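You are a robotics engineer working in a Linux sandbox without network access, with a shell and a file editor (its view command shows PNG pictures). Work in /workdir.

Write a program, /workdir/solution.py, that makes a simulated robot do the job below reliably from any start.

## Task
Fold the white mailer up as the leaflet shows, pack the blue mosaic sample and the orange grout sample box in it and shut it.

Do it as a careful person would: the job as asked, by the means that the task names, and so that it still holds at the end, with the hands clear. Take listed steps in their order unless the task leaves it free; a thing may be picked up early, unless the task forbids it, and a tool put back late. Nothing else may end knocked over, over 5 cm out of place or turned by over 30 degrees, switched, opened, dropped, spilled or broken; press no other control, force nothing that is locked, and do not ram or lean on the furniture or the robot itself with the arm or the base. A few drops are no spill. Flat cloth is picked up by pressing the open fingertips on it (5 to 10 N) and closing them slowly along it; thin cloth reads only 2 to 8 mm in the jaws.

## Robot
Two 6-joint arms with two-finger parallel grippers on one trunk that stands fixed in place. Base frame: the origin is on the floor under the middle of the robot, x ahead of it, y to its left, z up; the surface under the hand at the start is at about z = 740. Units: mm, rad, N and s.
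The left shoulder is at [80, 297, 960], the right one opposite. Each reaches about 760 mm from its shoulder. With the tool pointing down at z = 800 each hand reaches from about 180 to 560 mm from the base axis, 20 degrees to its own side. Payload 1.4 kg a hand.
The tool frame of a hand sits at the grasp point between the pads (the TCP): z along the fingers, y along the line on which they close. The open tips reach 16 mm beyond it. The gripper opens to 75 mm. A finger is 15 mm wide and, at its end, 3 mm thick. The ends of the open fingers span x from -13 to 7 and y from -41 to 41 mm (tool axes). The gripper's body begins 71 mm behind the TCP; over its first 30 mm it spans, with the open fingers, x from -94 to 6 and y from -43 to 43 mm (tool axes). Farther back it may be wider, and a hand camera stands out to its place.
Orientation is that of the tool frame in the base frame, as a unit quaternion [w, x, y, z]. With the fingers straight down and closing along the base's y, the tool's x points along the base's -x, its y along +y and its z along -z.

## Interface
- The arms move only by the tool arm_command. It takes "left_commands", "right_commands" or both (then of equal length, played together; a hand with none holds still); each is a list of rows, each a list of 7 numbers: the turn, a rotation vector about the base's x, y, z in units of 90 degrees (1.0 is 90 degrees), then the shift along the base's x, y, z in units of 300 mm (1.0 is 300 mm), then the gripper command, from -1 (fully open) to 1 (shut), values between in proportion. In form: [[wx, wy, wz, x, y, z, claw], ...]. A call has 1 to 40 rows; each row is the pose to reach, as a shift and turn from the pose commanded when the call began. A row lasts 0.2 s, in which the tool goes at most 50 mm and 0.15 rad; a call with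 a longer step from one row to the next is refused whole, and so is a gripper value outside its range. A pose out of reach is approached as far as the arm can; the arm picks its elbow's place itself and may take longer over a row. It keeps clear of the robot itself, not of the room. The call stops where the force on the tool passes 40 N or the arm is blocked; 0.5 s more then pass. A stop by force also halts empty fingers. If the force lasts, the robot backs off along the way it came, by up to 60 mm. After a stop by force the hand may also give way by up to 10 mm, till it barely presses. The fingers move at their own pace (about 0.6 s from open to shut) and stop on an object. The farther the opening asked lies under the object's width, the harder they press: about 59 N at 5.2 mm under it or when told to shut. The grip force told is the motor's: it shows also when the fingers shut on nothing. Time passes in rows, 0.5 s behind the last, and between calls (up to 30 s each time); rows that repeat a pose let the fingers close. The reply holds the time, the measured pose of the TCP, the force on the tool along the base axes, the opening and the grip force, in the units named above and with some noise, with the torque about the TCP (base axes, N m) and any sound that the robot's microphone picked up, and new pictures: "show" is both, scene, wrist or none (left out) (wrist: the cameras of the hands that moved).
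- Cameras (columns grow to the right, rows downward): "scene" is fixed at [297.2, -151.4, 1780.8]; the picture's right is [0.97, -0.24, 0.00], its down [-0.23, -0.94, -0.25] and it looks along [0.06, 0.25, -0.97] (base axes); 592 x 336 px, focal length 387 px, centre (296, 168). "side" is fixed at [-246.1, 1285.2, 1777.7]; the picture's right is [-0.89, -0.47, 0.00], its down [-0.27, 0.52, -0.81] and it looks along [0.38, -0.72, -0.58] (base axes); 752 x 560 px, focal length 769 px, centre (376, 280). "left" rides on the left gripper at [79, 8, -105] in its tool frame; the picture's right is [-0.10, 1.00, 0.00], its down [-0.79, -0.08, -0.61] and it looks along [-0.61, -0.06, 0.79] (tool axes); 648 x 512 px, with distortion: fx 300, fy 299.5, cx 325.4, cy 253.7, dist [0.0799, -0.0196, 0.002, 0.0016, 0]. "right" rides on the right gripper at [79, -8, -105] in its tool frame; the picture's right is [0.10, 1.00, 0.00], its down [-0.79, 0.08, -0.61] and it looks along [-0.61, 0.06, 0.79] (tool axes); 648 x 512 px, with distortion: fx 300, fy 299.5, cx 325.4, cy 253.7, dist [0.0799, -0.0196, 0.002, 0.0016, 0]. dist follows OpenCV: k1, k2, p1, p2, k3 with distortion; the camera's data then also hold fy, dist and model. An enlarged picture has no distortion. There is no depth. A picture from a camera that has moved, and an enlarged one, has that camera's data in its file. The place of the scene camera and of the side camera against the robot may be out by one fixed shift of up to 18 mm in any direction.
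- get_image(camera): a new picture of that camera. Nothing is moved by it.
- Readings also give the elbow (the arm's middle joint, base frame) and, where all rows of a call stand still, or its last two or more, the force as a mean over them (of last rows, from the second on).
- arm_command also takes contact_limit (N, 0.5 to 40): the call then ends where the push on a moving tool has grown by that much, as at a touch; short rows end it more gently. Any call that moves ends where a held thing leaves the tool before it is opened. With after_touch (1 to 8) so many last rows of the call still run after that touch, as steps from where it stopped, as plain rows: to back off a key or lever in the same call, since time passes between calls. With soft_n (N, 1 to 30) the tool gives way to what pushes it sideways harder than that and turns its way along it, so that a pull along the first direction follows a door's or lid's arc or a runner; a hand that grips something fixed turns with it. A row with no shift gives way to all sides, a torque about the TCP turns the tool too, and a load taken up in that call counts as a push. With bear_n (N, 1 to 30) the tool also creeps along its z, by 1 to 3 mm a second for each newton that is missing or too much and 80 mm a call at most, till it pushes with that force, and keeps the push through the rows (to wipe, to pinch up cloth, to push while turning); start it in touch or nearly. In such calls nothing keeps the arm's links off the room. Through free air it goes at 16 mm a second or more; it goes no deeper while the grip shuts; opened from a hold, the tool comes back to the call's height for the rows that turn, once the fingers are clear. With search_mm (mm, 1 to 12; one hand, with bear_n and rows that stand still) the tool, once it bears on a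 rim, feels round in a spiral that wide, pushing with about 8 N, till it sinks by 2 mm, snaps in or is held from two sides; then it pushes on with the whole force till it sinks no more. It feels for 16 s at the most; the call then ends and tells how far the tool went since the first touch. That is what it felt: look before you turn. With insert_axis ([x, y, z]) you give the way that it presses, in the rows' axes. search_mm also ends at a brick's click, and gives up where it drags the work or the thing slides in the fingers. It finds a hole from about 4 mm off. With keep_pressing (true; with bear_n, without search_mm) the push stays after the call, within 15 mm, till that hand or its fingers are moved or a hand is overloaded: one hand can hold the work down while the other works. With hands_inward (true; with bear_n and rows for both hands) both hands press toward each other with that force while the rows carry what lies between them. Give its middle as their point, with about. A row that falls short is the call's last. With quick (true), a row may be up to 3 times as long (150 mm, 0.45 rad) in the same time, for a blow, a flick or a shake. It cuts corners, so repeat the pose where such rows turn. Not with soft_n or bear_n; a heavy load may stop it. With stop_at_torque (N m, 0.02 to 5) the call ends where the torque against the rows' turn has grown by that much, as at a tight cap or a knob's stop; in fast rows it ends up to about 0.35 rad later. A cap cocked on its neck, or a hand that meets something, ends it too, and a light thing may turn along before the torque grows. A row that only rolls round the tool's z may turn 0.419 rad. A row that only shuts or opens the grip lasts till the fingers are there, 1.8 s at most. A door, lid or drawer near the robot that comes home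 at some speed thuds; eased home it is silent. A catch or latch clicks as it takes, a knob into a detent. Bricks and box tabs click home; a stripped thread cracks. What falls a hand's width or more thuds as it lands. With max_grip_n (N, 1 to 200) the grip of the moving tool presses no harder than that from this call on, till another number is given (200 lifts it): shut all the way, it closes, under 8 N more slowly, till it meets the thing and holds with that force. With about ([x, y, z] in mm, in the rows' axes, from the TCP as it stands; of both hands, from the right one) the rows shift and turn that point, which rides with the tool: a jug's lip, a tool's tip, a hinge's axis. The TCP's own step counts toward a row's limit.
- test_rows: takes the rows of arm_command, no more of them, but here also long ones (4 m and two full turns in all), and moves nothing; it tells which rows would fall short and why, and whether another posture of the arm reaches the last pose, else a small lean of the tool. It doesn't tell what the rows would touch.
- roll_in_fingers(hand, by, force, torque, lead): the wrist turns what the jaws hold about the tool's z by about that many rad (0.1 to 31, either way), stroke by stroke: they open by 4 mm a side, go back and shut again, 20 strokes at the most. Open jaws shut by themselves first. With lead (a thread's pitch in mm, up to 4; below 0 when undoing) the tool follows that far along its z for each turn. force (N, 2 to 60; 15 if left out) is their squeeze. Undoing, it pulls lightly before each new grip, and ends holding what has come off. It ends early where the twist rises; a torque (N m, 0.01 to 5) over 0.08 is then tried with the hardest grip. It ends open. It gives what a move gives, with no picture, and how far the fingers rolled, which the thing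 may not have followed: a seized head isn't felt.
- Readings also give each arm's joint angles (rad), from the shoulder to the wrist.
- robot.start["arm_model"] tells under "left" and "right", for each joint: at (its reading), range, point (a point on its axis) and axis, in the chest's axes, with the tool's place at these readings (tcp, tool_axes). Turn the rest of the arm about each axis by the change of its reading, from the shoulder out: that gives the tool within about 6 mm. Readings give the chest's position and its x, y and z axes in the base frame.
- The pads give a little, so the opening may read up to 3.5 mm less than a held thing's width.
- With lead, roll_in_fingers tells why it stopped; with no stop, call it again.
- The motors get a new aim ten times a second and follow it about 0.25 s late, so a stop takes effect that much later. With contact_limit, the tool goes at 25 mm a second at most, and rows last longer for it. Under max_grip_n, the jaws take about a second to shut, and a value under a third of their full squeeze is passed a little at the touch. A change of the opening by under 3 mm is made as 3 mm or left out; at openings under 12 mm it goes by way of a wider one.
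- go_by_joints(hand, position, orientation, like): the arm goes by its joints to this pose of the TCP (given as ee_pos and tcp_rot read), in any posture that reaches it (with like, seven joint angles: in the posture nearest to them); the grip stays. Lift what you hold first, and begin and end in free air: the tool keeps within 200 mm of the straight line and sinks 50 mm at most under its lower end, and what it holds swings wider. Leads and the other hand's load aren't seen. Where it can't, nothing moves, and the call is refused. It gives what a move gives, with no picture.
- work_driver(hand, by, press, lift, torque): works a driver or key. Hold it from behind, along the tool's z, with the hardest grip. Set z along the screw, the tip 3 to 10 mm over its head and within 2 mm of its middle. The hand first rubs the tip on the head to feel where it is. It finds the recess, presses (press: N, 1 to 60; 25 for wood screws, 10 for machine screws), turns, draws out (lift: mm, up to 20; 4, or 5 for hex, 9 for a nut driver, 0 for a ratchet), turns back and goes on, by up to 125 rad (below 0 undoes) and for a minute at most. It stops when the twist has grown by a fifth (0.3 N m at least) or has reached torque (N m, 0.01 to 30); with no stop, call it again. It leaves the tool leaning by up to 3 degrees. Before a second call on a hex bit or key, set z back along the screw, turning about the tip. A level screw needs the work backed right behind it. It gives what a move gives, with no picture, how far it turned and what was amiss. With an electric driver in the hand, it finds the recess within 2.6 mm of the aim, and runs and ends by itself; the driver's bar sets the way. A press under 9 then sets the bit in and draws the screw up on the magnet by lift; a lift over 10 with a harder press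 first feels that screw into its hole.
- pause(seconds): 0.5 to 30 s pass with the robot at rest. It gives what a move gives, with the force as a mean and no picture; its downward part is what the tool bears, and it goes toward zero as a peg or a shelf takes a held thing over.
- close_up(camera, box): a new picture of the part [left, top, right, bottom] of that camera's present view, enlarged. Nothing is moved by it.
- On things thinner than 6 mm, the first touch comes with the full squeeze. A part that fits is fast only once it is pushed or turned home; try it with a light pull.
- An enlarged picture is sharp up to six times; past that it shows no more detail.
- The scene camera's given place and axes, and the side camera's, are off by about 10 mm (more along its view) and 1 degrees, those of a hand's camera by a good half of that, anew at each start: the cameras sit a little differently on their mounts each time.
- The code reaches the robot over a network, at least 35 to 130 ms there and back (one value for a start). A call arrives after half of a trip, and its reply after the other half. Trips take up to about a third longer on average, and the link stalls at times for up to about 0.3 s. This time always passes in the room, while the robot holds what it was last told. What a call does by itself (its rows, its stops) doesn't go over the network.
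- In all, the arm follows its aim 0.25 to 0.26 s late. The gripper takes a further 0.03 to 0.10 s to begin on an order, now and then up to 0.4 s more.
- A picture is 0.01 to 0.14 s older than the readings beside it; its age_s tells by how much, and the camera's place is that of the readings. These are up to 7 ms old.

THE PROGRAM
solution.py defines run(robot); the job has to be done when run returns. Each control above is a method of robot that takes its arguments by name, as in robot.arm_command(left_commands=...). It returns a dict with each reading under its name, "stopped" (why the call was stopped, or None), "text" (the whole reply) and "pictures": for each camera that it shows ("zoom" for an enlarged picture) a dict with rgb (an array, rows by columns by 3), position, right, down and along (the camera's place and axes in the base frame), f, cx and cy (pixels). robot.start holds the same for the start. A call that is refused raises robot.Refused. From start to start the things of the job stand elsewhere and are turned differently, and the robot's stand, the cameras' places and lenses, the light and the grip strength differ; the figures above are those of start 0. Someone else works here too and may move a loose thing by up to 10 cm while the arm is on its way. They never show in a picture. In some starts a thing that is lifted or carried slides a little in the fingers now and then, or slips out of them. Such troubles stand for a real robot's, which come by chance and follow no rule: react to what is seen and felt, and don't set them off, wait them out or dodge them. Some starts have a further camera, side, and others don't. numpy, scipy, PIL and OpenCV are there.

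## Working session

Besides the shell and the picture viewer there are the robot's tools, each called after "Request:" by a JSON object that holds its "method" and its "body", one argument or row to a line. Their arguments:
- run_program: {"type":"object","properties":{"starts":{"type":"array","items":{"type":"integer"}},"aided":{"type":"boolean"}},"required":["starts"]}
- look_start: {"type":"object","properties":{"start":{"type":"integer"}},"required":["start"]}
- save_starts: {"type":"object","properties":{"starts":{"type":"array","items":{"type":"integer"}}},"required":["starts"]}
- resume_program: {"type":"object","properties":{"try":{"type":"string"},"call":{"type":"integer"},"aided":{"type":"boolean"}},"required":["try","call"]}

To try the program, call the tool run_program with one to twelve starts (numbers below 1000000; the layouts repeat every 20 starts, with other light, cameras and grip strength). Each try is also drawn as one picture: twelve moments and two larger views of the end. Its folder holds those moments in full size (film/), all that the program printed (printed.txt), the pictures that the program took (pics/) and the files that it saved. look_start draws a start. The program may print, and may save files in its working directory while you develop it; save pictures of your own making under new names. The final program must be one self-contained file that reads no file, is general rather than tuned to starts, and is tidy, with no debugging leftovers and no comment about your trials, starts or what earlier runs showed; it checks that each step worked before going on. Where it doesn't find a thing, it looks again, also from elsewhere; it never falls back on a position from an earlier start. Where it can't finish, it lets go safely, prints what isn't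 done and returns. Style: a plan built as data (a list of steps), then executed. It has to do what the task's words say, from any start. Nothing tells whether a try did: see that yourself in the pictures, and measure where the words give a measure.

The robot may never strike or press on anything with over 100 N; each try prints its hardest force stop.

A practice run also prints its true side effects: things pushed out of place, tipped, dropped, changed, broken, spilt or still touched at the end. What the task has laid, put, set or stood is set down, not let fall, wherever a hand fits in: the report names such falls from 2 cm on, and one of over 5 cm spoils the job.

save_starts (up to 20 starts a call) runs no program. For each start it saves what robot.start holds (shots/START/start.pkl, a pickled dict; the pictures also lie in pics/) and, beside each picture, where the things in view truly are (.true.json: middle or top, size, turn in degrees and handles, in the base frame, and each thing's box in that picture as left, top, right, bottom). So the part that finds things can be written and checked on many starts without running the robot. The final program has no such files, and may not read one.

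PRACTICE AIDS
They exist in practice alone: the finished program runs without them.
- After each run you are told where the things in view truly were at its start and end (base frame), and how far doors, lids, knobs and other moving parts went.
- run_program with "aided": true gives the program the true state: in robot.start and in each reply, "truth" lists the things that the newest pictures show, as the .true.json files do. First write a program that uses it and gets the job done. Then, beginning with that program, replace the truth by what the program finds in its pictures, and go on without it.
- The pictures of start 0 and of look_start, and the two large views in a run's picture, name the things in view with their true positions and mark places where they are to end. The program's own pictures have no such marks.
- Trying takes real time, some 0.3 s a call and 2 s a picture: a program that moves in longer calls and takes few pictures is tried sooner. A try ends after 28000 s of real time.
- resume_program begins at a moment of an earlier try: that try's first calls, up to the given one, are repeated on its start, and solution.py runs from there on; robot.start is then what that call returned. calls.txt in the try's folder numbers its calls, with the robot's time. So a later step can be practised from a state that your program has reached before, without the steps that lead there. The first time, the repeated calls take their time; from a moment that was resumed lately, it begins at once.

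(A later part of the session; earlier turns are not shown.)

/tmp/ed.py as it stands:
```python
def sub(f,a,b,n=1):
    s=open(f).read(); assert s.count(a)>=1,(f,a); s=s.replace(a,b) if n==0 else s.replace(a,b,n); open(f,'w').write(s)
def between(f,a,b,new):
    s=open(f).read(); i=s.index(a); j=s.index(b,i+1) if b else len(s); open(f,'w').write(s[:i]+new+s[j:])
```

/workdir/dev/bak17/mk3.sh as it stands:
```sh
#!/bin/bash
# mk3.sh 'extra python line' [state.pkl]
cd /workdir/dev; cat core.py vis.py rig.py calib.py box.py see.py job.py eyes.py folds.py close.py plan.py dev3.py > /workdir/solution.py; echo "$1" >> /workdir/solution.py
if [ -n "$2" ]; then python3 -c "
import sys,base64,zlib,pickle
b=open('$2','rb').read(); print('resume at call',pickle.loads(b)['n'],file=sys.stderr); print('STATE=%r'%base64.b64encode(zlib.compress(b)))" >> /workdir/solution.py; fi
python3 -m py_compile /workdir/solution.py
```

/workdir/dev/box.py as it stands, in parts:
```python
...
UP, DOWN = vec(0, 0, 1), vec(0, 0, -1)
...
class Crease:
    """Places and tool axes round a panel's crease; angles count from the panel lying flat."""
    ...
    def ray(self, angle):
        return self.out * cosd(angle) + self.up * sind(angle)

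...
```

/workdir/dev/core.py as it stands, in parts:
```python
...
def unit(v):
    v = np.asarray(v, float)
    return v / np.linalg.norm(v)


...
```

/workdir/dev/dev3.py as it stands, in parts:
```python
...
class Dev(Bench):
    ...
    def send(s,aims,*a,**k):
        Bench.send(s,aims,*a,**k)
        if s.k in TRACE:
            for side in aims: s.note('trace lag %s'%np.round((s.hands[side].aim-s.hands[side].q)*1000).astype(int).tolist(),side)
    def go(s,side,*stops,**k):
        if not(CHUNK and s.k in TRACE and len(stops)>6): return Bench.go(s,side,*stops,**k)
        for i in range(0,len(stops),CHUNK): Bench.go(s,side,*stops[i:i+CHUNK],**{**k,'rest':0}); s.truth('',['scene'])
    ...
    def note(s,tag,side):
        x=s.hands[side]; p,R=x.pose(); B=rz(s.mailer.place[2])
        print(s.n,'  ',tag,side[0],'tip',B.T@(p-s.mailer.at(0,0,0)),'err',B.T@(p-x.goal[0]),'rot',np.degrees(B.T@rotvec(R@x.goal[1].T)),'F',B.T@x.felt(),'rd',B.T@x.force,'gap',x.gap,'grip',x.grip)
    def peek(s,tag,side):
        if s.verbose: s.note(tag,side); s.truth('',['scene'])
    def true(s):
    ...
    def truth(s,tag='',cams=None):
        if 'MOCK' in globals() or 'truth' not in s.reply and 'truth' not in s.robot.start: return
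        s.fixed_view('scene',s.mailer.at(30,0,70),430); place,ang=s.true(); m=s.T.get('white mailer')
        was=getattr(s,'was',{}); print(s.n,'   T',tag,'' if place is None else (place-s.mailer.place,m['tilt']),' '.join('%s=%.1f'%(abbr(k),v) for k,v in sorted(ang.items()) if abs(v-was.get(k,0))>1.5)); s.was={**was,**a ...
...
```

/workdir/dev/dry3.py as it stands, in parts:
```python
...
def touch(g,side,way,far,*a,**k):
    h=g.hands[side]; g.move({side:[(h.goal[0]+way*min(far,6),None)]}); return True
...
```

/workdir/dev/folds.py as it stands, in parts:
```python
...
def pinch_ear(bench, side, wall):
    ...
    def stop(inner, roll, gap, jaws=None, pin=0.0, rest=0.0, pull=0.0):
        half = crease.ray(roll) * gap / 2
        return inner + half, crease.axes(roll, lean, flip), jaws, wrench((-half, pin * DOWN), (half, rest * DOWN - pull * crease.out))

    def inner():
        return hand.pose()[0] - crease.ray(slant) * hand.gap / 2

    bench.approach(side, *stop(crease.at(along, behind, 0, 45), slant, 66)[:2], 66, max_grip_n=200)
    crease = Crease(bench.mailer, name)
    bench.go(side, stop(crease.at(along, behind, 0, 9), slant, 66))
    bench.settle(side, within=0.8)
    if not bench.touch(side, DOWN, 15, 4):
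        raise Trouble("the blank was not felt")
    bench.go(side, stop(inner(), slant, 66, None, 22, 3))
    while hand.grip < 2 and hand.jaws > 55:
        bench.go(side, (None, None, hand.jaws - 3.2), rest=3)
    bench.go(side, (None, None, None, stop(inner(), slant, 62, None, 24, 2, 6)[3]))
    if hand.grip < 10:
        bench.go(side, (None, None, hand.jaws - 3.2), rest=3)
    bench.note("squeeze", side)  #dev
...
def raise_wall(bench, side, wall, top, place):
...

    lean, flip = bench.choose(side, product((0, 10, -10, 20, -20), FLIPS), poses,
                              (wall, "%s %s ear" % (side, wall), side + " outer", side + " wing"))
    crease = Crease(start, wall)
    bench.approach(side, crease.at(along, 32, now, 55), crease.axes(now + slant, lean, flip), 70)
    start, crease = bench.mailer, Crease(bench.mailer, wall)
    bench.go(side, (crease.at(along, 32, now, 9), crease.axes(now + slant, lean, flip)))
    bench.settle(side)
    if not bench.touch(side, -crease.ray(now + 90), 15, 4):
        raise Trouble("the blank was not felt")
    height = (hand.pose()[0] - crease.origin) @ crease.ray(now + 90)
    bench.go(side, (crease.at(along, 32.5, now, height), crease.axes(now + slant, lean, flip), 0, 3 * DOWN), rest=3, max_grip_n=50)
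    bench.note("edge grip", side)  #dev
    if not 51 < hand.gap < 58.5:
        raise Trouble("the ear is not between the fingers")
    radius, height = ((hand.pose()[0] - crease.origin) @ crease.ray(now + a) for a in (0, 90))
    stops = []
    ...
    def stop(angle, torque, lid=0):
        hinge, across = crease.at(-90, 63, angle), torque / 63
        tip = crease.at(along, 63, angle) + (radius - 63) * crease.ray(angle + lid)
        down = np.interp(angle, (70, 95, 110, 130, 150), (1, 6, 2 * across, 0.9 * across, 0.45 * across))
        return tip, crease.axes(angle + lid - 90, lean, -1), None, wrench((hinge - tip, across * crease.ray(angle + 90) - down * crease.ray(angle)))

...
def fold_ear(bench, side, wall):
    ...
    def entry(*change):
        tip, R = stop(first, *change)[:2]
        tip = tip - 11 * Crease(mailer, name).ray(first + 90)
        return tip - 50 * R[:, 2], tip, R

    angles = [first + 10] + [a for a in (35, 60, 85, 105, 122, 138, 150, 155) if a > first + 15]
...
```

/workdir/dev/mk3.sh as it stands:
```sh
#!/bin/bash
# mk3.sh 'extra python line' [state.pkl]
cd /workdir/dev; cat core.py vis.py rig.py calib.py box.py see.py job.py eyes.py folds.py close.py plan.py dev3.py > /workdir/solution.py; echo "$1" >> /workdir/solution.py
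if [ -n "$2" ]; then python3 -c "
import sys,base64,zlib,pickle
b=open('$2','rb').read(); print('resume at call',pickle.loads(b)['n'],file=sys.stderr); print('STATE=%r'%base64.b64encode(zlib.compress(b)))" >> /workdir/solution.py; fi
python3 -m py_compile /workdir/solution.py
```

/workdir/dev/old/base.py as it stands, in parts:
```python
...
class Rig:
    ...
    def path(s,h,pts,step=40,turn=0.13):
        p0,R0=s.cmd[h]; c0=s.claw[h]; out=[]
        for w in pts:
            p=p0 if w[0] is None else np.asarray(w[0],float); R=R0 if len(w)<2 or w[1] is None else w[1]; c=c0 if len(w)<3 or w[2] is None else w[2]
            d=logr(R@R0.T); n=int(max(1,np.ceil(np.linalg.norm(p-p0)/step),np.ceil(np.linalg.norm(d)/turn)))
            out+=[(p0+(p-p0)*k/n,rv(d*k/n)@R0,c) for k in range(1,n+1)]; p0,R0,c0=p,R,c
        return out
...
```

View /tmp/m.png

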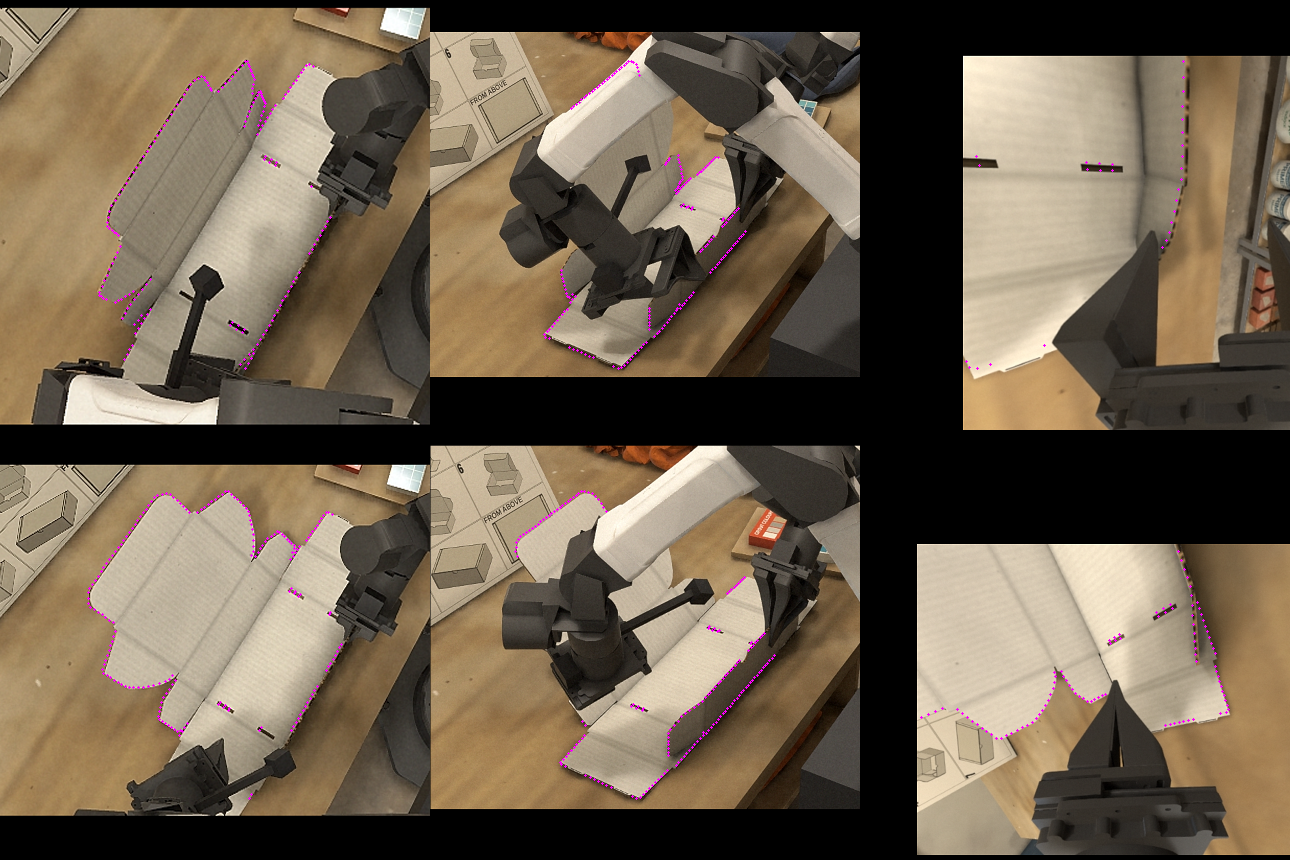

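```bash
cd /workdir/dev; python3 - <<'E'
import sys; sys.path.insert(0,'/tmp')
from ed import *
sub('dev3.py',"astype(int).tolist(),side)\n","astype(int).tolist(),side)\n            if s.verbose: s.truth('',['scene'])\n")
sub('dev3.py',"if s.verbose: s.note(tag,side); s.truth('',['scene'])","if s.verbose and s.k not in TRACE: s.note(tag,side); s.truth('',['scene'])")
E
./mk3.sh 'UNTIL=9; VERBOSE=(8,); TRACE=(8,); ATTEMPTS=1' ../runs/088_start72/state_08.pkl
```

```text
resume at call 224
```

Request:
{"method": "resume_program", "body": {
  "try": "088_start72",
  "call": 224,
  "aided": true
}}

```text
start 72: the program ran to its end; ended at 342 s after 34 calls; force stops 0; side effects: sample mailer front is still touched; picture: runs/089_start72/film.png
truly, at the start (base frame, mm): white mailer middle [445.0, 213.0, 741.0], turned -95.0 degrees; blue mosaic sample middle [388.0, -138.0, 760.0], turned -77.0 degrees; white mailer inside top [449.0, 212.0, 743.0], turned -95.0 degrees; orange grout sample box middle [477.0, -121.0, 761.0], turned -82.0 degrees; white mailer front wall middle [351.0, 221.0, 741.0], turned to 0.0 degrees (shut 90.0, open 0.0); white mailer right front ear middle [341.0, 92.0, 741.0], turned to -0.0 degrees (shut 90.0, open 0.0); white mailer right outer wall middle [434.0, 78.0, 741.0], turned to 0.0 degrees (shut 90.0, open 0.0); white mailer right wall top middle [431.0, 43.0, 741.0], turned to 0.0 degrees (shut 90.0, open 0.0); white mailer left front ear middle [362.0, 349.0, 741.0], turned to -0.0 degrees (shut 90.0, open 0.0); white mailer right inner wall middle [428.0, 9.0, 741.0], turned to 0.0 degrees (shut 90.0, open 0.0); white mailer back wall middle [541.0, 205.0, 741.0], turned to -0.0 degrees (shut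 90.0, open 0.0); white mailer left outer wall middle [457.0, 347.0, 741.0], turned to 0.0 degrees (shut 90.0, open 0.0); white mailer right back ear middle [528.0, 76.0, 741.0], turned to 0.0 degrees (shut 90.0, open 0.0); blue work shorts middle [514.0, -318.0, 772.0], its own corners (two of the hem, then the upper outer ends) [[554.0, -270.0, 741.0], [444.0, -290.0, 741.0], [427.0, -267.0, 766.0], [557.0, -227.0, 745.0]], the middle of its top edge [429.0, -310.0, 785.0], 20% lying open; white mailer left wall top middle [460.0, 382.0, 741.0], turned to 0.0 degrees (shut 90.0, open 0.0); white mailer left back ear middle [550.0, 333.0, 741.0], turned to 0.0 degrees (shut 90.0, open 0.0)
truly, at the end (base frame, mm): white mailer middle [403.0, 230.0, 742.0], turned -90.0 degrees; blue mosaic sample middle [388.0, -138.0, 760.0], turned -77.0 degrees; white mailer inside top [407.0, 230.0, 743.0], turned -90.0 degrees; orange grout sample box middle [477.0, -121.0, 761.0], turned -82.0 degrees; white mailer right front ear middle [338.0, 102.0, 772.0], turned to 1.1 degrees (shut 90.0, open 0.0); white mailer front wall middle [338.0, 231.0, 773.0], turned to 88.3 degrees (shut 90.0, open 0.0); white mailer right outer wall middle [402.0, 95.0, 742.0], turned to 0.4 degrees (shut 90.0, open 0.0); white mailer left lid wing middle [501.0, 345.0, 864.0], turned to 0.1 degrees (shut 90.0, open 0.0); white mailer left back ear middle [448.0, 329.0, 778.0], turned to 91.6 degrees (shut 90.0, open 0.0); white mailer left front ear middle [344.0, 359.0, 772.0], turned to 10.2 degrees (shut 90.0, open 0.0); white mailer left outer wall middle [404.0, 365.0, 742.0], turned to -0.0 degrees (shut 90.0, open 0.0); white mailer left wall top middle [404.0, 400.0, 742.0], turned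 to 0.9 degrees (shut 90.0, open 0.0); white mailer right wall top middle [402.0, 61.0, 742.0], turned to 0.4 degrees (shut 90.0, open 0.0); white mailer left inner wall middle [404.0, 435.0, 743.0], turned to 1.0 degrees (shut 90.0, open 0.0); white mailer right inner wall middle [402.0, 26.0, 742.0], turned to -0.0 degrees (shut 90.0, open 0.0); white mailer right back ear middle [479.0, 102.0, 769.0], turned to -9.1 degrees (shut 90.0, open 0.0)
truly, parts that move: white mailer front wall turns from 90 (shut) to 0 (open) degrees: 0 at the start, -0.4 to 89.3 on the way, 88.3 at the end; white mailer right front ear turns from 90 (shut) to 0 (open) degrees: -0 at the start, -0 to 1.2 on the way, 1.1 at the end; white mailer right outer wall turns from 90 (shut) to 0 (open) degrees: 0 at the start, 0 to 1.1 on the way, 0.4 at the end; white mailer right wall top turns from 90 (shut) to 0 (open) degrees: 0 at the start, 0 to 0.4 on the way, 0.4 at the end; white mailer left front ear turns from 90 (shut) to 0 (open) degrees: -0 at the start, -0 to 38.9 on the way, 10.2 at the end; white mailer right inner wall turns from 90 (shut) to 0 (open) degrees: 0 at the start, 0 to 0 on the way, -0 at the end; white mailer back wall turns from 90 (shut) to 0 (open) degrees: -0 at the start, -0 to 148 on the way, 74.6 at the end; white mailer left outer wall turns from 90 (shut) to 0 (open) degrees: 0 at the start, -2.2 to 0.7 on the way, -0 at the end
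```

```bash
cd /workdir/dev; cut -c1-200 ../runs/089_start72/out.txt | sed 's/ rd \[[^]]*\]//; s/trace lag//' | head -40
```

```text
resume off 0.000
STEP 8 fold the left back ear in call 225
   choose left 16 ('left front ear', (0, -7, 0))
226     [0, 18, -15, -2, -14, 2] l tip [ 85.3 163.6  59.4] err [0.5 4.9 1.6] rot [ 0.6 -0.7  0.2] F [ 0.3 -0.3  0.3] gap 0.0 grip 35.4
227    T  (array([-0.2, -1.1,  0.4]), 0) 
228     [-18, 30, 22, 26, 9, -6] l tip [107.7 148.3  24.8] err [15.3  9.9 11.7] rot [ 0.4 -4.1  0.9] F [-0.4 -3.4 -4.6] gap 0.0 grip 35.2
229    T  (array([ 0.8, -3.1, -0.6]), 0) B=58.7 LBE=-7.4 RBE=-7.4
230     [-1, 12, 11, 37, 24, 10] l tip [ 87.4 150.1  28.3] err [12.4  8.  11.6] rot [ 0.8 -3.7  0.7] F [-1.9 -0.6 -1.9] gap 0.0 grip 34.7
231    T  (array([ 0.8, -3.1,  0.4]), 0) LBE=6.0 RBE=-9.1
232     [-3, -8, 9, 31, 3, 9] l tip [ 46.4 139.7  21. ] err [-4.6  0.6 -4.2] rot [-0.   0.6  0.1] F [-1.4 -0.6 -0.1] gap 0.0 grip 35.1
233    T  (array([-0.2, -3.1,  0.4]), 0) LBE=30.9
234     [-7, -13, 17, 14, -19, -7] l tip [ 34.  121.9  30.4] err [-2.6 -5.4 -0.4] rot [-0.8  0.6 -0.5] F [-0.1 -1.5 -0. ] gap 0.0 grip 35.2
235    T  (array([-0.2, -2.1,  0.4]), 0) B=89.9 LBE=61.9
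236     [-6, -10, 8, 11, -11, -5] l tip [ 27.8 108.2  34.4] err [-1.  -2.4 -0.7] rot [ 0.2  0.1 -0.2] F [-0.2 -1.1 -0.2] gap 0.0 grip 34.9
237    T  (array([-0.2, -2.1,  0.4]), 0) LBE=85.0
238     [-8, -11, 4, 6, -17, -7] l tip [28.6 94.9 34.1] err [ 1.  -0.3  0.1] rot [ 0.3 -0.5  0. ] F [ 0.2 -1.5 -0.3] gap 0.0 grip 34.9
239    T  (array([-0.2, -3.1,  0.4]), 0) B=86.3 LBE=105.0
240     [-4, -13, 8, -9, -22, -4] l tip [32.8 79.7 31.3] err [ 2.3 -2.4  2. ] rot [-0.1 -0.5 -0.1] F [ 0.5 -0.8  0.7] gap 0.0 grip 35.2
241    T  (array([-0.2, -3.1,  0.4]), 0) B=80.9 LBE=124.3
242     [-4, 2, 5, -20, -21, -7] l tip [37.6 72.4 24.5] err [0.5 1.1 0.4] rot [ 0.7 -0.1  0.3] F [ 1.1 -1.   0.4] gap 0.0 grip 35.1
243    T  (array([-0.2, -3.1,  0.4]), 0) B=78.0 LBE=136.1
244     [-6, 13, 7, -26, -13, -13] l tip [44.8 66.9 19.7] err [ 1.1  1.8 -0.2] rot [ 0.7 -0.2  0.1] F [ 2.  -1.4 -0.4] gap 0.0 grip 35.0
245    T  (array([-0.2, -3.1,  0.4]), 0) LBE=148.6
246     [-4, 13, -15, -23, -8, -9] l tip [48.4 63.5 20.8] err [2.  0.1 1.4] rot [ 0.3 -0.5 -0. ] F [ 1.8 -1.1 -0.4] gap 0.0 grip 34.9
247    T  (array([-0.2, -3.1,  0.4]), 0) B=74.9 LBE=155.7
248    T ear (array([-0.2, -3.1,  0.4]), 0) 
250     [3, 14, -17, 14, 5, 6] l tip [ 27.4 104.3  36. ] err [-0.4  1.3 -0.4] rot [ 0.3 -0.2  0.1] F [-0.9  0.5  0.5] gap 0.0 grip 34.8
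251    T  (array([-0.2, -3.1,  0.4]), 0) LBE=91.7
252     [-4, -10, 8, -7, -7, -6] l tip [ 28.8 104.4  36.7] err [1.4 0.1 0.7] rot [ 0.1 -0.2 -0.2] F [ 0.5 -0.7 -0.5] gap 0.0 grip 35.4
253    T  (array([-0.2, -3.1,  0.4]), 0) 
254     [2, -19, -5, -1, -13, 2] l tip [  9.4 135.6 103. ] err [-0.7  1.8  0.3] rot [ 0.1  0.2 -0.1] F [-0.1  0.6  2. ] gap 0.0 grip 35.2
255    T  (array([-0.2, -3.1,  0.4]), 0) 
258 t=342 look 3 378/444 [402.8 223.2  -1. ] err [ 0.   0.6 -0.3] dbt 0.9 B=75(?)~1 LBE=92(92)~0
```

```bash
cd /workdir/dev; python3 - <<'E'
import sys; sys.path.insert(0,'/tmp')
from ed import *
sub('folds.py','''        tip, R = stop(first, *change)[:2]
        tip = tip - 11 * Crease(mailer, name).ray(first + 90)
        return tip - 50 * R[:, 2], tip, R
''','''        (tip, R), crease = stop(first, *change)[:2], Crease(mailer, name)
        tip = tip - 11 * crease.ray(first + 90)
        return tip + 50 * unit(0.9 * crease.ray(first - 16) * (wall == "back") + 0.2 * UP - R[:, 2]), tip, R
''')
sub('folds.py','bench.touch(side, DOWN, 15, 4)','bench.touch(side, DOWN, 24, 4)')
sub('folds.py','bench.touch(side, -crease.ray(now + 90), 15, 4)','bench.touch(side, -crease.ray(now + 90), 27, 4)')
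E
nproc; ./mk3.sh ''; cat dry3.py; (python3 dry3.py -v 12 2>&1 | grep -A2 -E 'STEP (8|9|14|15) ' | grep -E 'STEP|choose'); python3 dry3.py 3 7 2>&1 | tail -4; cat head.py; cat vis.py calib.py
```

```text
2
# dry run of solution.py on an ideal robot. dry3.py [-v] [layout numbers]
import sys,os,importlib.util,numpy as np,time,pickle,json,glob,inspect
D='/tmp/dry%d'%os.getpid(); os.makedirs(D,exist_ok=True); os.chdir(D)
sp=importlib.util.spec_from_file_location('solution','/workdir/solution.py'); S=importlib.util.module_from_spec(sp); sp.loader.exec_module(S); S.MOCK=True
class Fake:
    start={}; Refused=KeyError
    def __getattr__(s,n): return lambda **k: {'text':'','stopped':None,'pictures':{}}
GAP={'raise_wall':55,'take_wall':2.5,'clamp':9,'roll_side':9,'seat_side':9,'pick':48,'take_flap':2.5,'take_side':9,'grip_side':9,'bend_back_wall':2.5}
def send(g,aims,**o):
    g.n+=1; n=max(map(len,aims.values())); last={s:h.aim for s,h in g.hands.items()}; wp=wh=99; g.now=getattr(g,'now',0)+.6
    for k in range(n):
        nxt={s:(aims[s][min(k,len(aims[s])-1)][0] if s in aims else last[s]) for s in last}
        g.now+=.2*max(S.rows_between(s,last[s],nxt[s]) for s in aims)
        m=1+int(max(np.abs(nxt[s]-last[s]).max() for s in last)/0.08)
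        for t in np.arange(1,m+1)/m:
            B={s:S.arm_balls(s,last[s]+t*(nxt[s]-last[s]),g.hands[s].gap) for s in last}; a,b=B.values()
            wp=min(wp,min((S.block_distance(B[s][:,:3],(-100,-450,795),(160,450,860))-B[s][:,3]).min() for s in aims))
            wh=min(wh,(S.cdist(a[:,:3],b[:,:3])-a[:,None,3]-b[None,:,3]).min())
        last=nxt
    if wp<15 or wh<12: S.print('!! step',g.k,'platform %.0f hands %.0f'%(wp,wh))
    for s,a in aims.items():
        h=g.hands[s]; was=h.jaws; h.aim,h.jaws=a[-1]; h.q=h.posture(*h.goal); h.aim=h.q.copy(); who=[f.function for f in inspect.stack(0)]
        if h.jaws>0: h.gap=h.jaws; h.grip=12*('pinch_ear' in who and h.jaws<66)
        elif was>0 or 'roll_side' in who or 'clamp' in who: h.gap=0 if 'fly' in who or 'pin_floor' in who or ('roll_side' in who and was<=0 and h.gap==0) else next((v for k,v in GAP.items() if k in who),0); h.grip=50
S.Dev.clicks=property(lambda s:2*s.n,lambda s,v:0)
def touch(g,side,way,far,*a,**k):
    h=g.hands[side]; g.move({side:[(h.goal[0]+way*min(far,6),None)]}); return True
def look(g,expect=(),*a,**k):
    g.mailer=(g.feel() if g.held else g.mailer).but(expect)
    if g.held: g.carry(*g.held[:2])
def calibrate(g,_):
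    T={t['name']:t for t in g.robot.start['truth']}; m=T['white mailer']; g.mailer=S.Mailer((*m['centre'][:2],m['yaw']+90)); g.leaflet=max(g.mailer.at(319,y,0)[0] for y in(-80,80)); g.corrections={'scene':0}
    for s in S.SHOULDER: g.park(s)
    for s in S.SHOULDER: g.fly(s,*S.pose_over_blank(g,s),75); g.park(s)
def seek(g,side,name,middle):
    t={t['name']:t for t in g.robot.start['truth']}[name]; g.vantage(side,middle,lambda v:-np.linalg.norm((v.eye-middle)[:2]),340); g.samples[name]=S.vec(*t['centre'][:2],t['yaw'],752)+(float(os.environ.get('DX',0)),0,0,0)
S.Rig.send=send; S.Rig.touch=touch; S.Bench.look=look; S.Bench.seek_sample=seek; S.Bench.spot_sample=lambda g,side,name,prior,rise=0:prior.copy(); S.Bench.wrist_view=lambda g,s:None
S.PLAN[0]=S.PLAN[0]._replace(action=calibrate); S.Dev.save=lambda s:0; S.ATTEMPTS=1
if '-v' not in sys.argv: S.Dev.note=lambda *a:0
for n in [int(a) for a in sys.argv[1:] if a[0]!='-'] or [3]:
    if os.path.exists('out.txt'): os.remove('out.txt')
    F=Fake(); F.start=pickle.load(open(f'/workdir/shots/{n}/start.pkl','rb'))
    F.start['truth']=[t for f in glob.glob(f'/workdir/shots/{n}/pics/*.true.json') for t in json.load(open(f))['things']]
    t=time.time(); S.run(F); o=open('out.txt').read() if os.path.exists('out.txt') else ''
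    if '-v' in sys.argv: print(o)
    else:
        ch=[];k=0
        for l in o.split('\n'):
            if l.startswith('STEP'): k=l.split()[1]
            elif l.startswith('   choose'):
                c=l.split()
                if int(c[2])<8: ch.append(k+':'+c[2]+''.join(c[3:5])[2:9].strip("',("))
            elif l: ch.append('['+l+']')
        print(n,'%.0fs'%(time.time()-t),' '.join(dict.fromkeys(ch)))
STEP 8 fold the left back ear in call 64
   choose left 9 ('left front ear', (0, 0, 0))
STEP 9 fold the left front ear in call 79
   choose left 11 ('left back ear', (0, -7, 0))
STEP 10 stand the back wall upright call 94
STEP 14 fold the right back ear in call 138
   choose right 15 ('right front ear', (0, 0, 0))
STEP 15 fold the right front ear in call 153
   choose right 9 ('front', (0, 7, 0))
STEP 16 turn the right side to the right hand call 168
3 13s [END 37 t=637 cpu 13]
7 15s [END 37 t=638 cpu 28]
"""Folds a flat mailer into a box, packs two samples in it and shuts it."""


# ---------------------------------------------------------------- cameras

def axes_of(pic):
    return Rotation.from_matrix(np.column_stack([pic["right"], pic["down"], pic["along"]])).as_matrix()


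def project(pic, Q):
    """Pixels of points given in the camera's frame."""
    z = np.maximum(Q[..., 2], 1e-3)
    x, y = Q[..., 0] / z, Q[..., 1] / z
    if "dist" in pic:
        k1, k2, p1, p2, k3 = pic["dist"]
        r2 = np.minimum(x * x + y * y, 2.5)
        d = 1 + k1 * r2 + k2 * r2 ** 2 + k3 * r2 ** 3
        x, y = x * d + 2 * p1 * x * y + p2 * (r2 + 2 * x * x), y * d + p1 * (r2 + 2 * y * y) + 2 * p2 * x * y
    return np.stack([pic["cx"] + pic["f"] * x, pic["cy"] + pic.get("fy", pic["f"]) * y], -1)


def rays(pic, uv):
    K = np.array([[pic["f"], 0, pic["cx"]], [0, pic.get("fy", pic["f"]), pic["cy"]], [0, 0, 1.0]])
    xy = cv2.undistortPoints(np.asarray(uv, float).reshape(-1, 1, 2), K, np.array(pic.get("dist", [0] * 5), float))
    return np.column_stack([xy.reshape(-1, 2), np.ones(len(xy))])


def sample(image, uv, order=1):
    return map_coordinates(image, [uv[..., 1] - 0.5, uv[..., 0] - 0.5], order=order, mode="nearest")


# ---------------------------------------------------------------- the flat blank as a calibration target

OUTLINE = [
    [(-126.7, 11), (-126.7, 100)], [(-124.5, 100), (-122.5, 135)], [(-122, 135), (-110, 159.5), (-70, 159.5)],
    [(-65.5, 160), (-65.5, 166.5)], [(-61.7, 168), (-58.2, 233.6), (-46, 233.6)], [(-21, 233.6), (21, 233.6)],
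    [(46, 233.6), (58.2, 233.6), (61.7, 168)], [(65.5, 166.5), (65.5, 160)],
    [(70, 159.6), (110.2, 159.6), (122.5, 135)], [(123, 135), (125, 100)],
    [(131, 97.5), (135.2, 109.5), (147.5, 122.6), (165.8, 136.3), (183, 146), (227.5, 146), (245, 92)],
    [(254, 87.5), (290, 87.5)], [(309.5, 67), (309.5, 0)],
    [(46.8, 99), (20.5, 99), (20.5, 94.6), (46.8, 94.6), (46.8, 99)],
    [(-20.5, 99), (-46.8, 99), (-46.8, 94.6), (-20.5, 94.6), (-20.5, 99)]]
APEXES = np.array([[5.5, -38.7, -0.5], [5.5, 38.7, -0.5]])


def outline_points():
    points, normals = [], []
    for line in OUTLINE:
        for a, b in zip(np.array(line, float), np.array(line[1:], float)):
            length = np.linalg.norm(b - a)
            t = (b - a) / length
            for s in np.arange(1.5, length - 1.2, 3):
                for m in (1, -1):
                    points.append([a[0] + s * t[0], m * (a[1] + s * t[1]), 3])
                    normals.append([-t[1], m * t[0], 0])
    return np.array(points), np.array(normals)


def fit_blank(pic, p, C, reaches=(34, 24, 14, 8, 4, 3)):
    """Refines a camera's pose (p, C) in the blank's frame; returns it with the count of matched edge points."""
    P, N = outline_points()
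    blue = cv2.GaussianBlur(pic["rgb"][..., 2].astype(np.float32), (0, 0), 0.7)
    dark = (cv2.GaussianBlur(pic["rgb"].max(2), (0, 0), 1.5) < 60).astype(np.uint8)
    dark = cv2.dilate(cv2.morphologyEx(dark, cv2.MORPH_OPEN, np.ones((9, 9))), np.ones((11, 11)))
    size = vec(*blue.shape[::-1])
    index = np.arange(len(P))
    for reach in reaches:
        uv = project(pic, (P - p) @ C)
        along = project(pic, (P + np.cross(N, [0, 0, 0.5]) - p) @ C) - uv
        n = along[:, ::-1] * [1, -1] / (np.linalg.norm(along, axis=1)[:, None] + 1e-9)
        n *= np.sign(((project(pic, (P + 0.5 * N - p) @ C) - uv) * n).sum(1))[:, None]
        s = np.arange(-reach - 1, reach + 1.01, 0.5)
        line = uv[:, None] + s[None, :, None] * n[:, None]
        profile = sample(blue, line)
        fall = (profile[:, :-2] - profile[:, 2:]) * (1 - sample(dark, line, 0)[:, 1:-1])
        k = np.clip(np.argmax(fall * (1 - 0.5 * (s[1:-1] / reach) ** 2), 1), 1, fall.shape[1] - 2)
        a, b, c = fall[index, k - 1], fall[index, k], fall[index, k + 1]
        found = uv + n * (s[1:-1][k] + 0.5 * np.clip(0.5 * (a - c) / np.minimum(a - 2 * b + c, -1e-3), -1, 1))[:, None]
        seen = ((P - p) @ C[:, 2] > 30) & (uv > 4).all(1) & (uv < size - 4).all(1) & (b > 6)

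        def miss(x):
            return ((project(pic, (P - p - x[:3]) @ rot(x[3:] / 200) @ C) - found) * n).sum(1)

        for _ in range(4):
            r = miss(np.zeros(6))
            J = np.column_stack([(miss(e) - r) / 1e-3 for e in np.eye(6) * 1e-3])
            w = seen / (1 + (r / max(0.5, reach / 6)) ** 2) ** 2
            information = J.T @ (J * w[:, None])
            x = -np.linalg.solve(information + 0.01 * np.eye(6), J.T @ (w * r))
            p, C = p + x[:3], rot(x[3:] / 200) @ C
    good = seen & (np.abs(r) < 1.2)
    return p, C, information, good.sum(), good.sum() / max(seen.sum(), 1)


def find_apexes(pics):
    """Pixels of the two open fingertips, from pictures with changing backgrounds."""
    steady = np.percentile([pic["rgb"][..., 2] for pic in pics], 85, axis=0).astype(np.float32)
    out = []
    for a, b in ((170, 328), (328, 490)):
        part = steady[150:300, a:b]
        level = (np.percentile(part[-25:], 5) + np.median(part[:30])) / 2
        big = cv2.resize(part, None, fx=8, fy=8, interpolation=cv2.INTER_CUBIC)
        _, labels, stats, _ = cv2.connectedComponentsWithStats((big < level).astype(np.uint8))
        v, u = np.nonzero(labels == 1 + np.argmax(stats[1:, 4]))
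        out.append((a + (u[v < v.min() + 8].mean() + 0.5) / 8, 150 + v.min() / 8))
    return np.array(out)


def adjust(rig, shots, place):
    """Fits both arms' errors and the blank's place (x, y, heading) to the shots."""
    sides, n = list(shots), len(ERROR_PRIOR)
    apexes = {s: find_apexes([shot["pic"] for shot in shots[s]]) for s in sides if len(shots[s]) >= 3}

    def misfit(x, side):
        hand, error = rig.hands[side], ERROR_PRIOR + x[:n] * ERROR_SIGMA
        origin, B = vec(place[0] + x[n], place[1] + x[n + 1], TABLE), rz(place[2] + x[n + 2] / 4)
        lens_p, lens_C = hand.lens(error)
        out = [x[:n]]
        for shot in shots[side]:
            tip, R = hand.model(shot["q"], shot["lean"], error)
            E = B.T @ R @ lens_C @ shot["C"].T
            out.append(shot["weight"] @ vec(*(B.T @ (tip + R @ lens_p - origin) - shot["p"]), 200 * E[2, 1], 200 * E[0, 2], 200 * E[1, 0]))
        if side in apexes:
            out.append(3 * (project(shots[side][0]["pic"], (APEXES - lens_p) @ lens_C) - apexes[side]).ravel())
        return np.concatenate(out)

    x = np.concatenate([(rig.hands[s].error - ERROR_PRIOR) / ERROR_SIGMA for s in sides] + [np.zeros(3)])
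    for power in (0.5, 0.5, 0.5, 1, 1):
        H, g = np.diag([0.0] * (len(x) - 3) + [0.003] * 3), np.zeros(len(x))
        for k, s in enumerate(sides):
            own = np.r_[k * n:k * n + n, len(x) - 3:len(x)]
            r = misfit(x[own], s)
            J = np.column_stack([(misfit(x[own] + e, s) - r) / 1e-3 for e in np.eye(n + 3) * 1e-3])
            w = np.ones(len(r))
            w[n:] = (1 + (r[n:] / 2.5) ** 2) ** -power
            H[np.ix_(own, own)] += J.T @ (J * w[:, None])
            g[own] += J.T @ (w * r)
        x -= np.linalg.solve(H, g)
    for k, s in enumerate(sides):
        rig.hands[s].error = ERROR_PRIOR + x[k * n:k * n + n] * ERROR_SIGMA
        rig.hands[s].misfit = np.sqrt(np.mean(misfit(np.r_[x[k * n:k * n + n], x[-3:]], s)[n:] ** 2))  #dev
    return place + x[-3:] * [1, 1, 0.25]


def shot_of(hand, pic, place):
    """The hand camera's pose against the blank, which seems to lie at that place; or None."""
    origin, B = vec(place[0], place[1], TABLE), rz(place[2])
    p, C = hand.camera()
    p, C, information, count, share = fit_blank(pic, B.T @ (p - origin), B.T @ C)
    if count < 100 or share < 0.6:
        return None
    spread = np.linalg.inv(information + 1e-4 * np.eye(6)) * 2 + np.diag([0.6] * 3 + [0.4] * 3) ** 2
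    return dict(pic=pic, q=hand.q.copy(), lean=hand.lean(), p=p, C=C, weight=np.linalg.cholesky(np.linalg.inv(spread)).T)


def correction(pic, seeming, place):
    """The shift and turn that correct a fixed camera, to which the blank at place seems to lie elsewhere."""
    B, origin = rz(seeming[2]), vec(*seeming[:2], TABLE)
    p, C, information, _, _ = fit_blank(pic, B.T @ (pic["position"] - origin), B.T @ axes_of(pic), (14, 8, 4, 3, 2))
    B, origin = rz(place[2]), vec(*place[:2], TABLE)
    change = np.r_[p - B.T @ (pic["position"] - origin), 200 * rotvec(C @ axes_of(pic).T @ B)]
    change = np.linalg.solve(information + np.diag([4 / 18 ** 2] * 3 + [4 / 5 ** 2] * 3), information @ change)
    return B @ change[:3], rot(B @ change[3:] / 200)
```

```bash
cd /workdir/dev; cat final.sh; cat mk3.sh; cat head.py; wc -l *.py
```

```text
#!/bin/bash
cd /workdir/dev; cat head.py core.py vis.py rig.py calib.py box.py see.py job.py eyes.py folds.py close.py plan.py | grep -v '#dev$' > /workdir/solution.py; python3 -m py_compile /workdir/solution.py
#!/bin/bash
# mk3.sh 'extra python line' [state.pkl]
cd /workdir/dev; cat core.py vis.py rig.py calib.py box.py see.py job.py eyes.py folds.py close.py plan.py dev3.py > /workdir/solution.py; echo "$1" >> /workdir/solution.py
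if [ -n "$2" ]; then python3 -c "
import sys,base64,zlib,pickle
b=open('$2','rb').read(); print('resume at call',pickle.loads(b)['n'],file=sys.stderr); print('STATE=%r'%base64.b64encode(zlib.compress(b)))" >> /workdir/solution.py; fi
python3 -m py_compile /workdir/solution.py
"""Folds a flat mailer into a box, packs two samples in it and shuts it."""
    18 apx.py
   171 box.py
    23 cal.py
   134 calib.py
   314 close.py
   128 core.py
   105 dev2.py
    92 dev3.py
    30 dp.py
    22 draw.py
    48 dry2.py
    54 dry3.py
    45 ev.py
   202 eyes.py
   499 folds.py
     1 head.py
   185 job.py
    26 mock.py
    12 mont.py
    14 ortho.py
    20 palm.py
    24 pl.py
   102 plan.py
    26 plan0.py
   245 rig.py
   331 see.py
    18 sv.py
    28 vis.py
     8 wr.py
     2 x1.py
    20 x2.py
    18 x3.py
    31 x4.py
  2996 total
```

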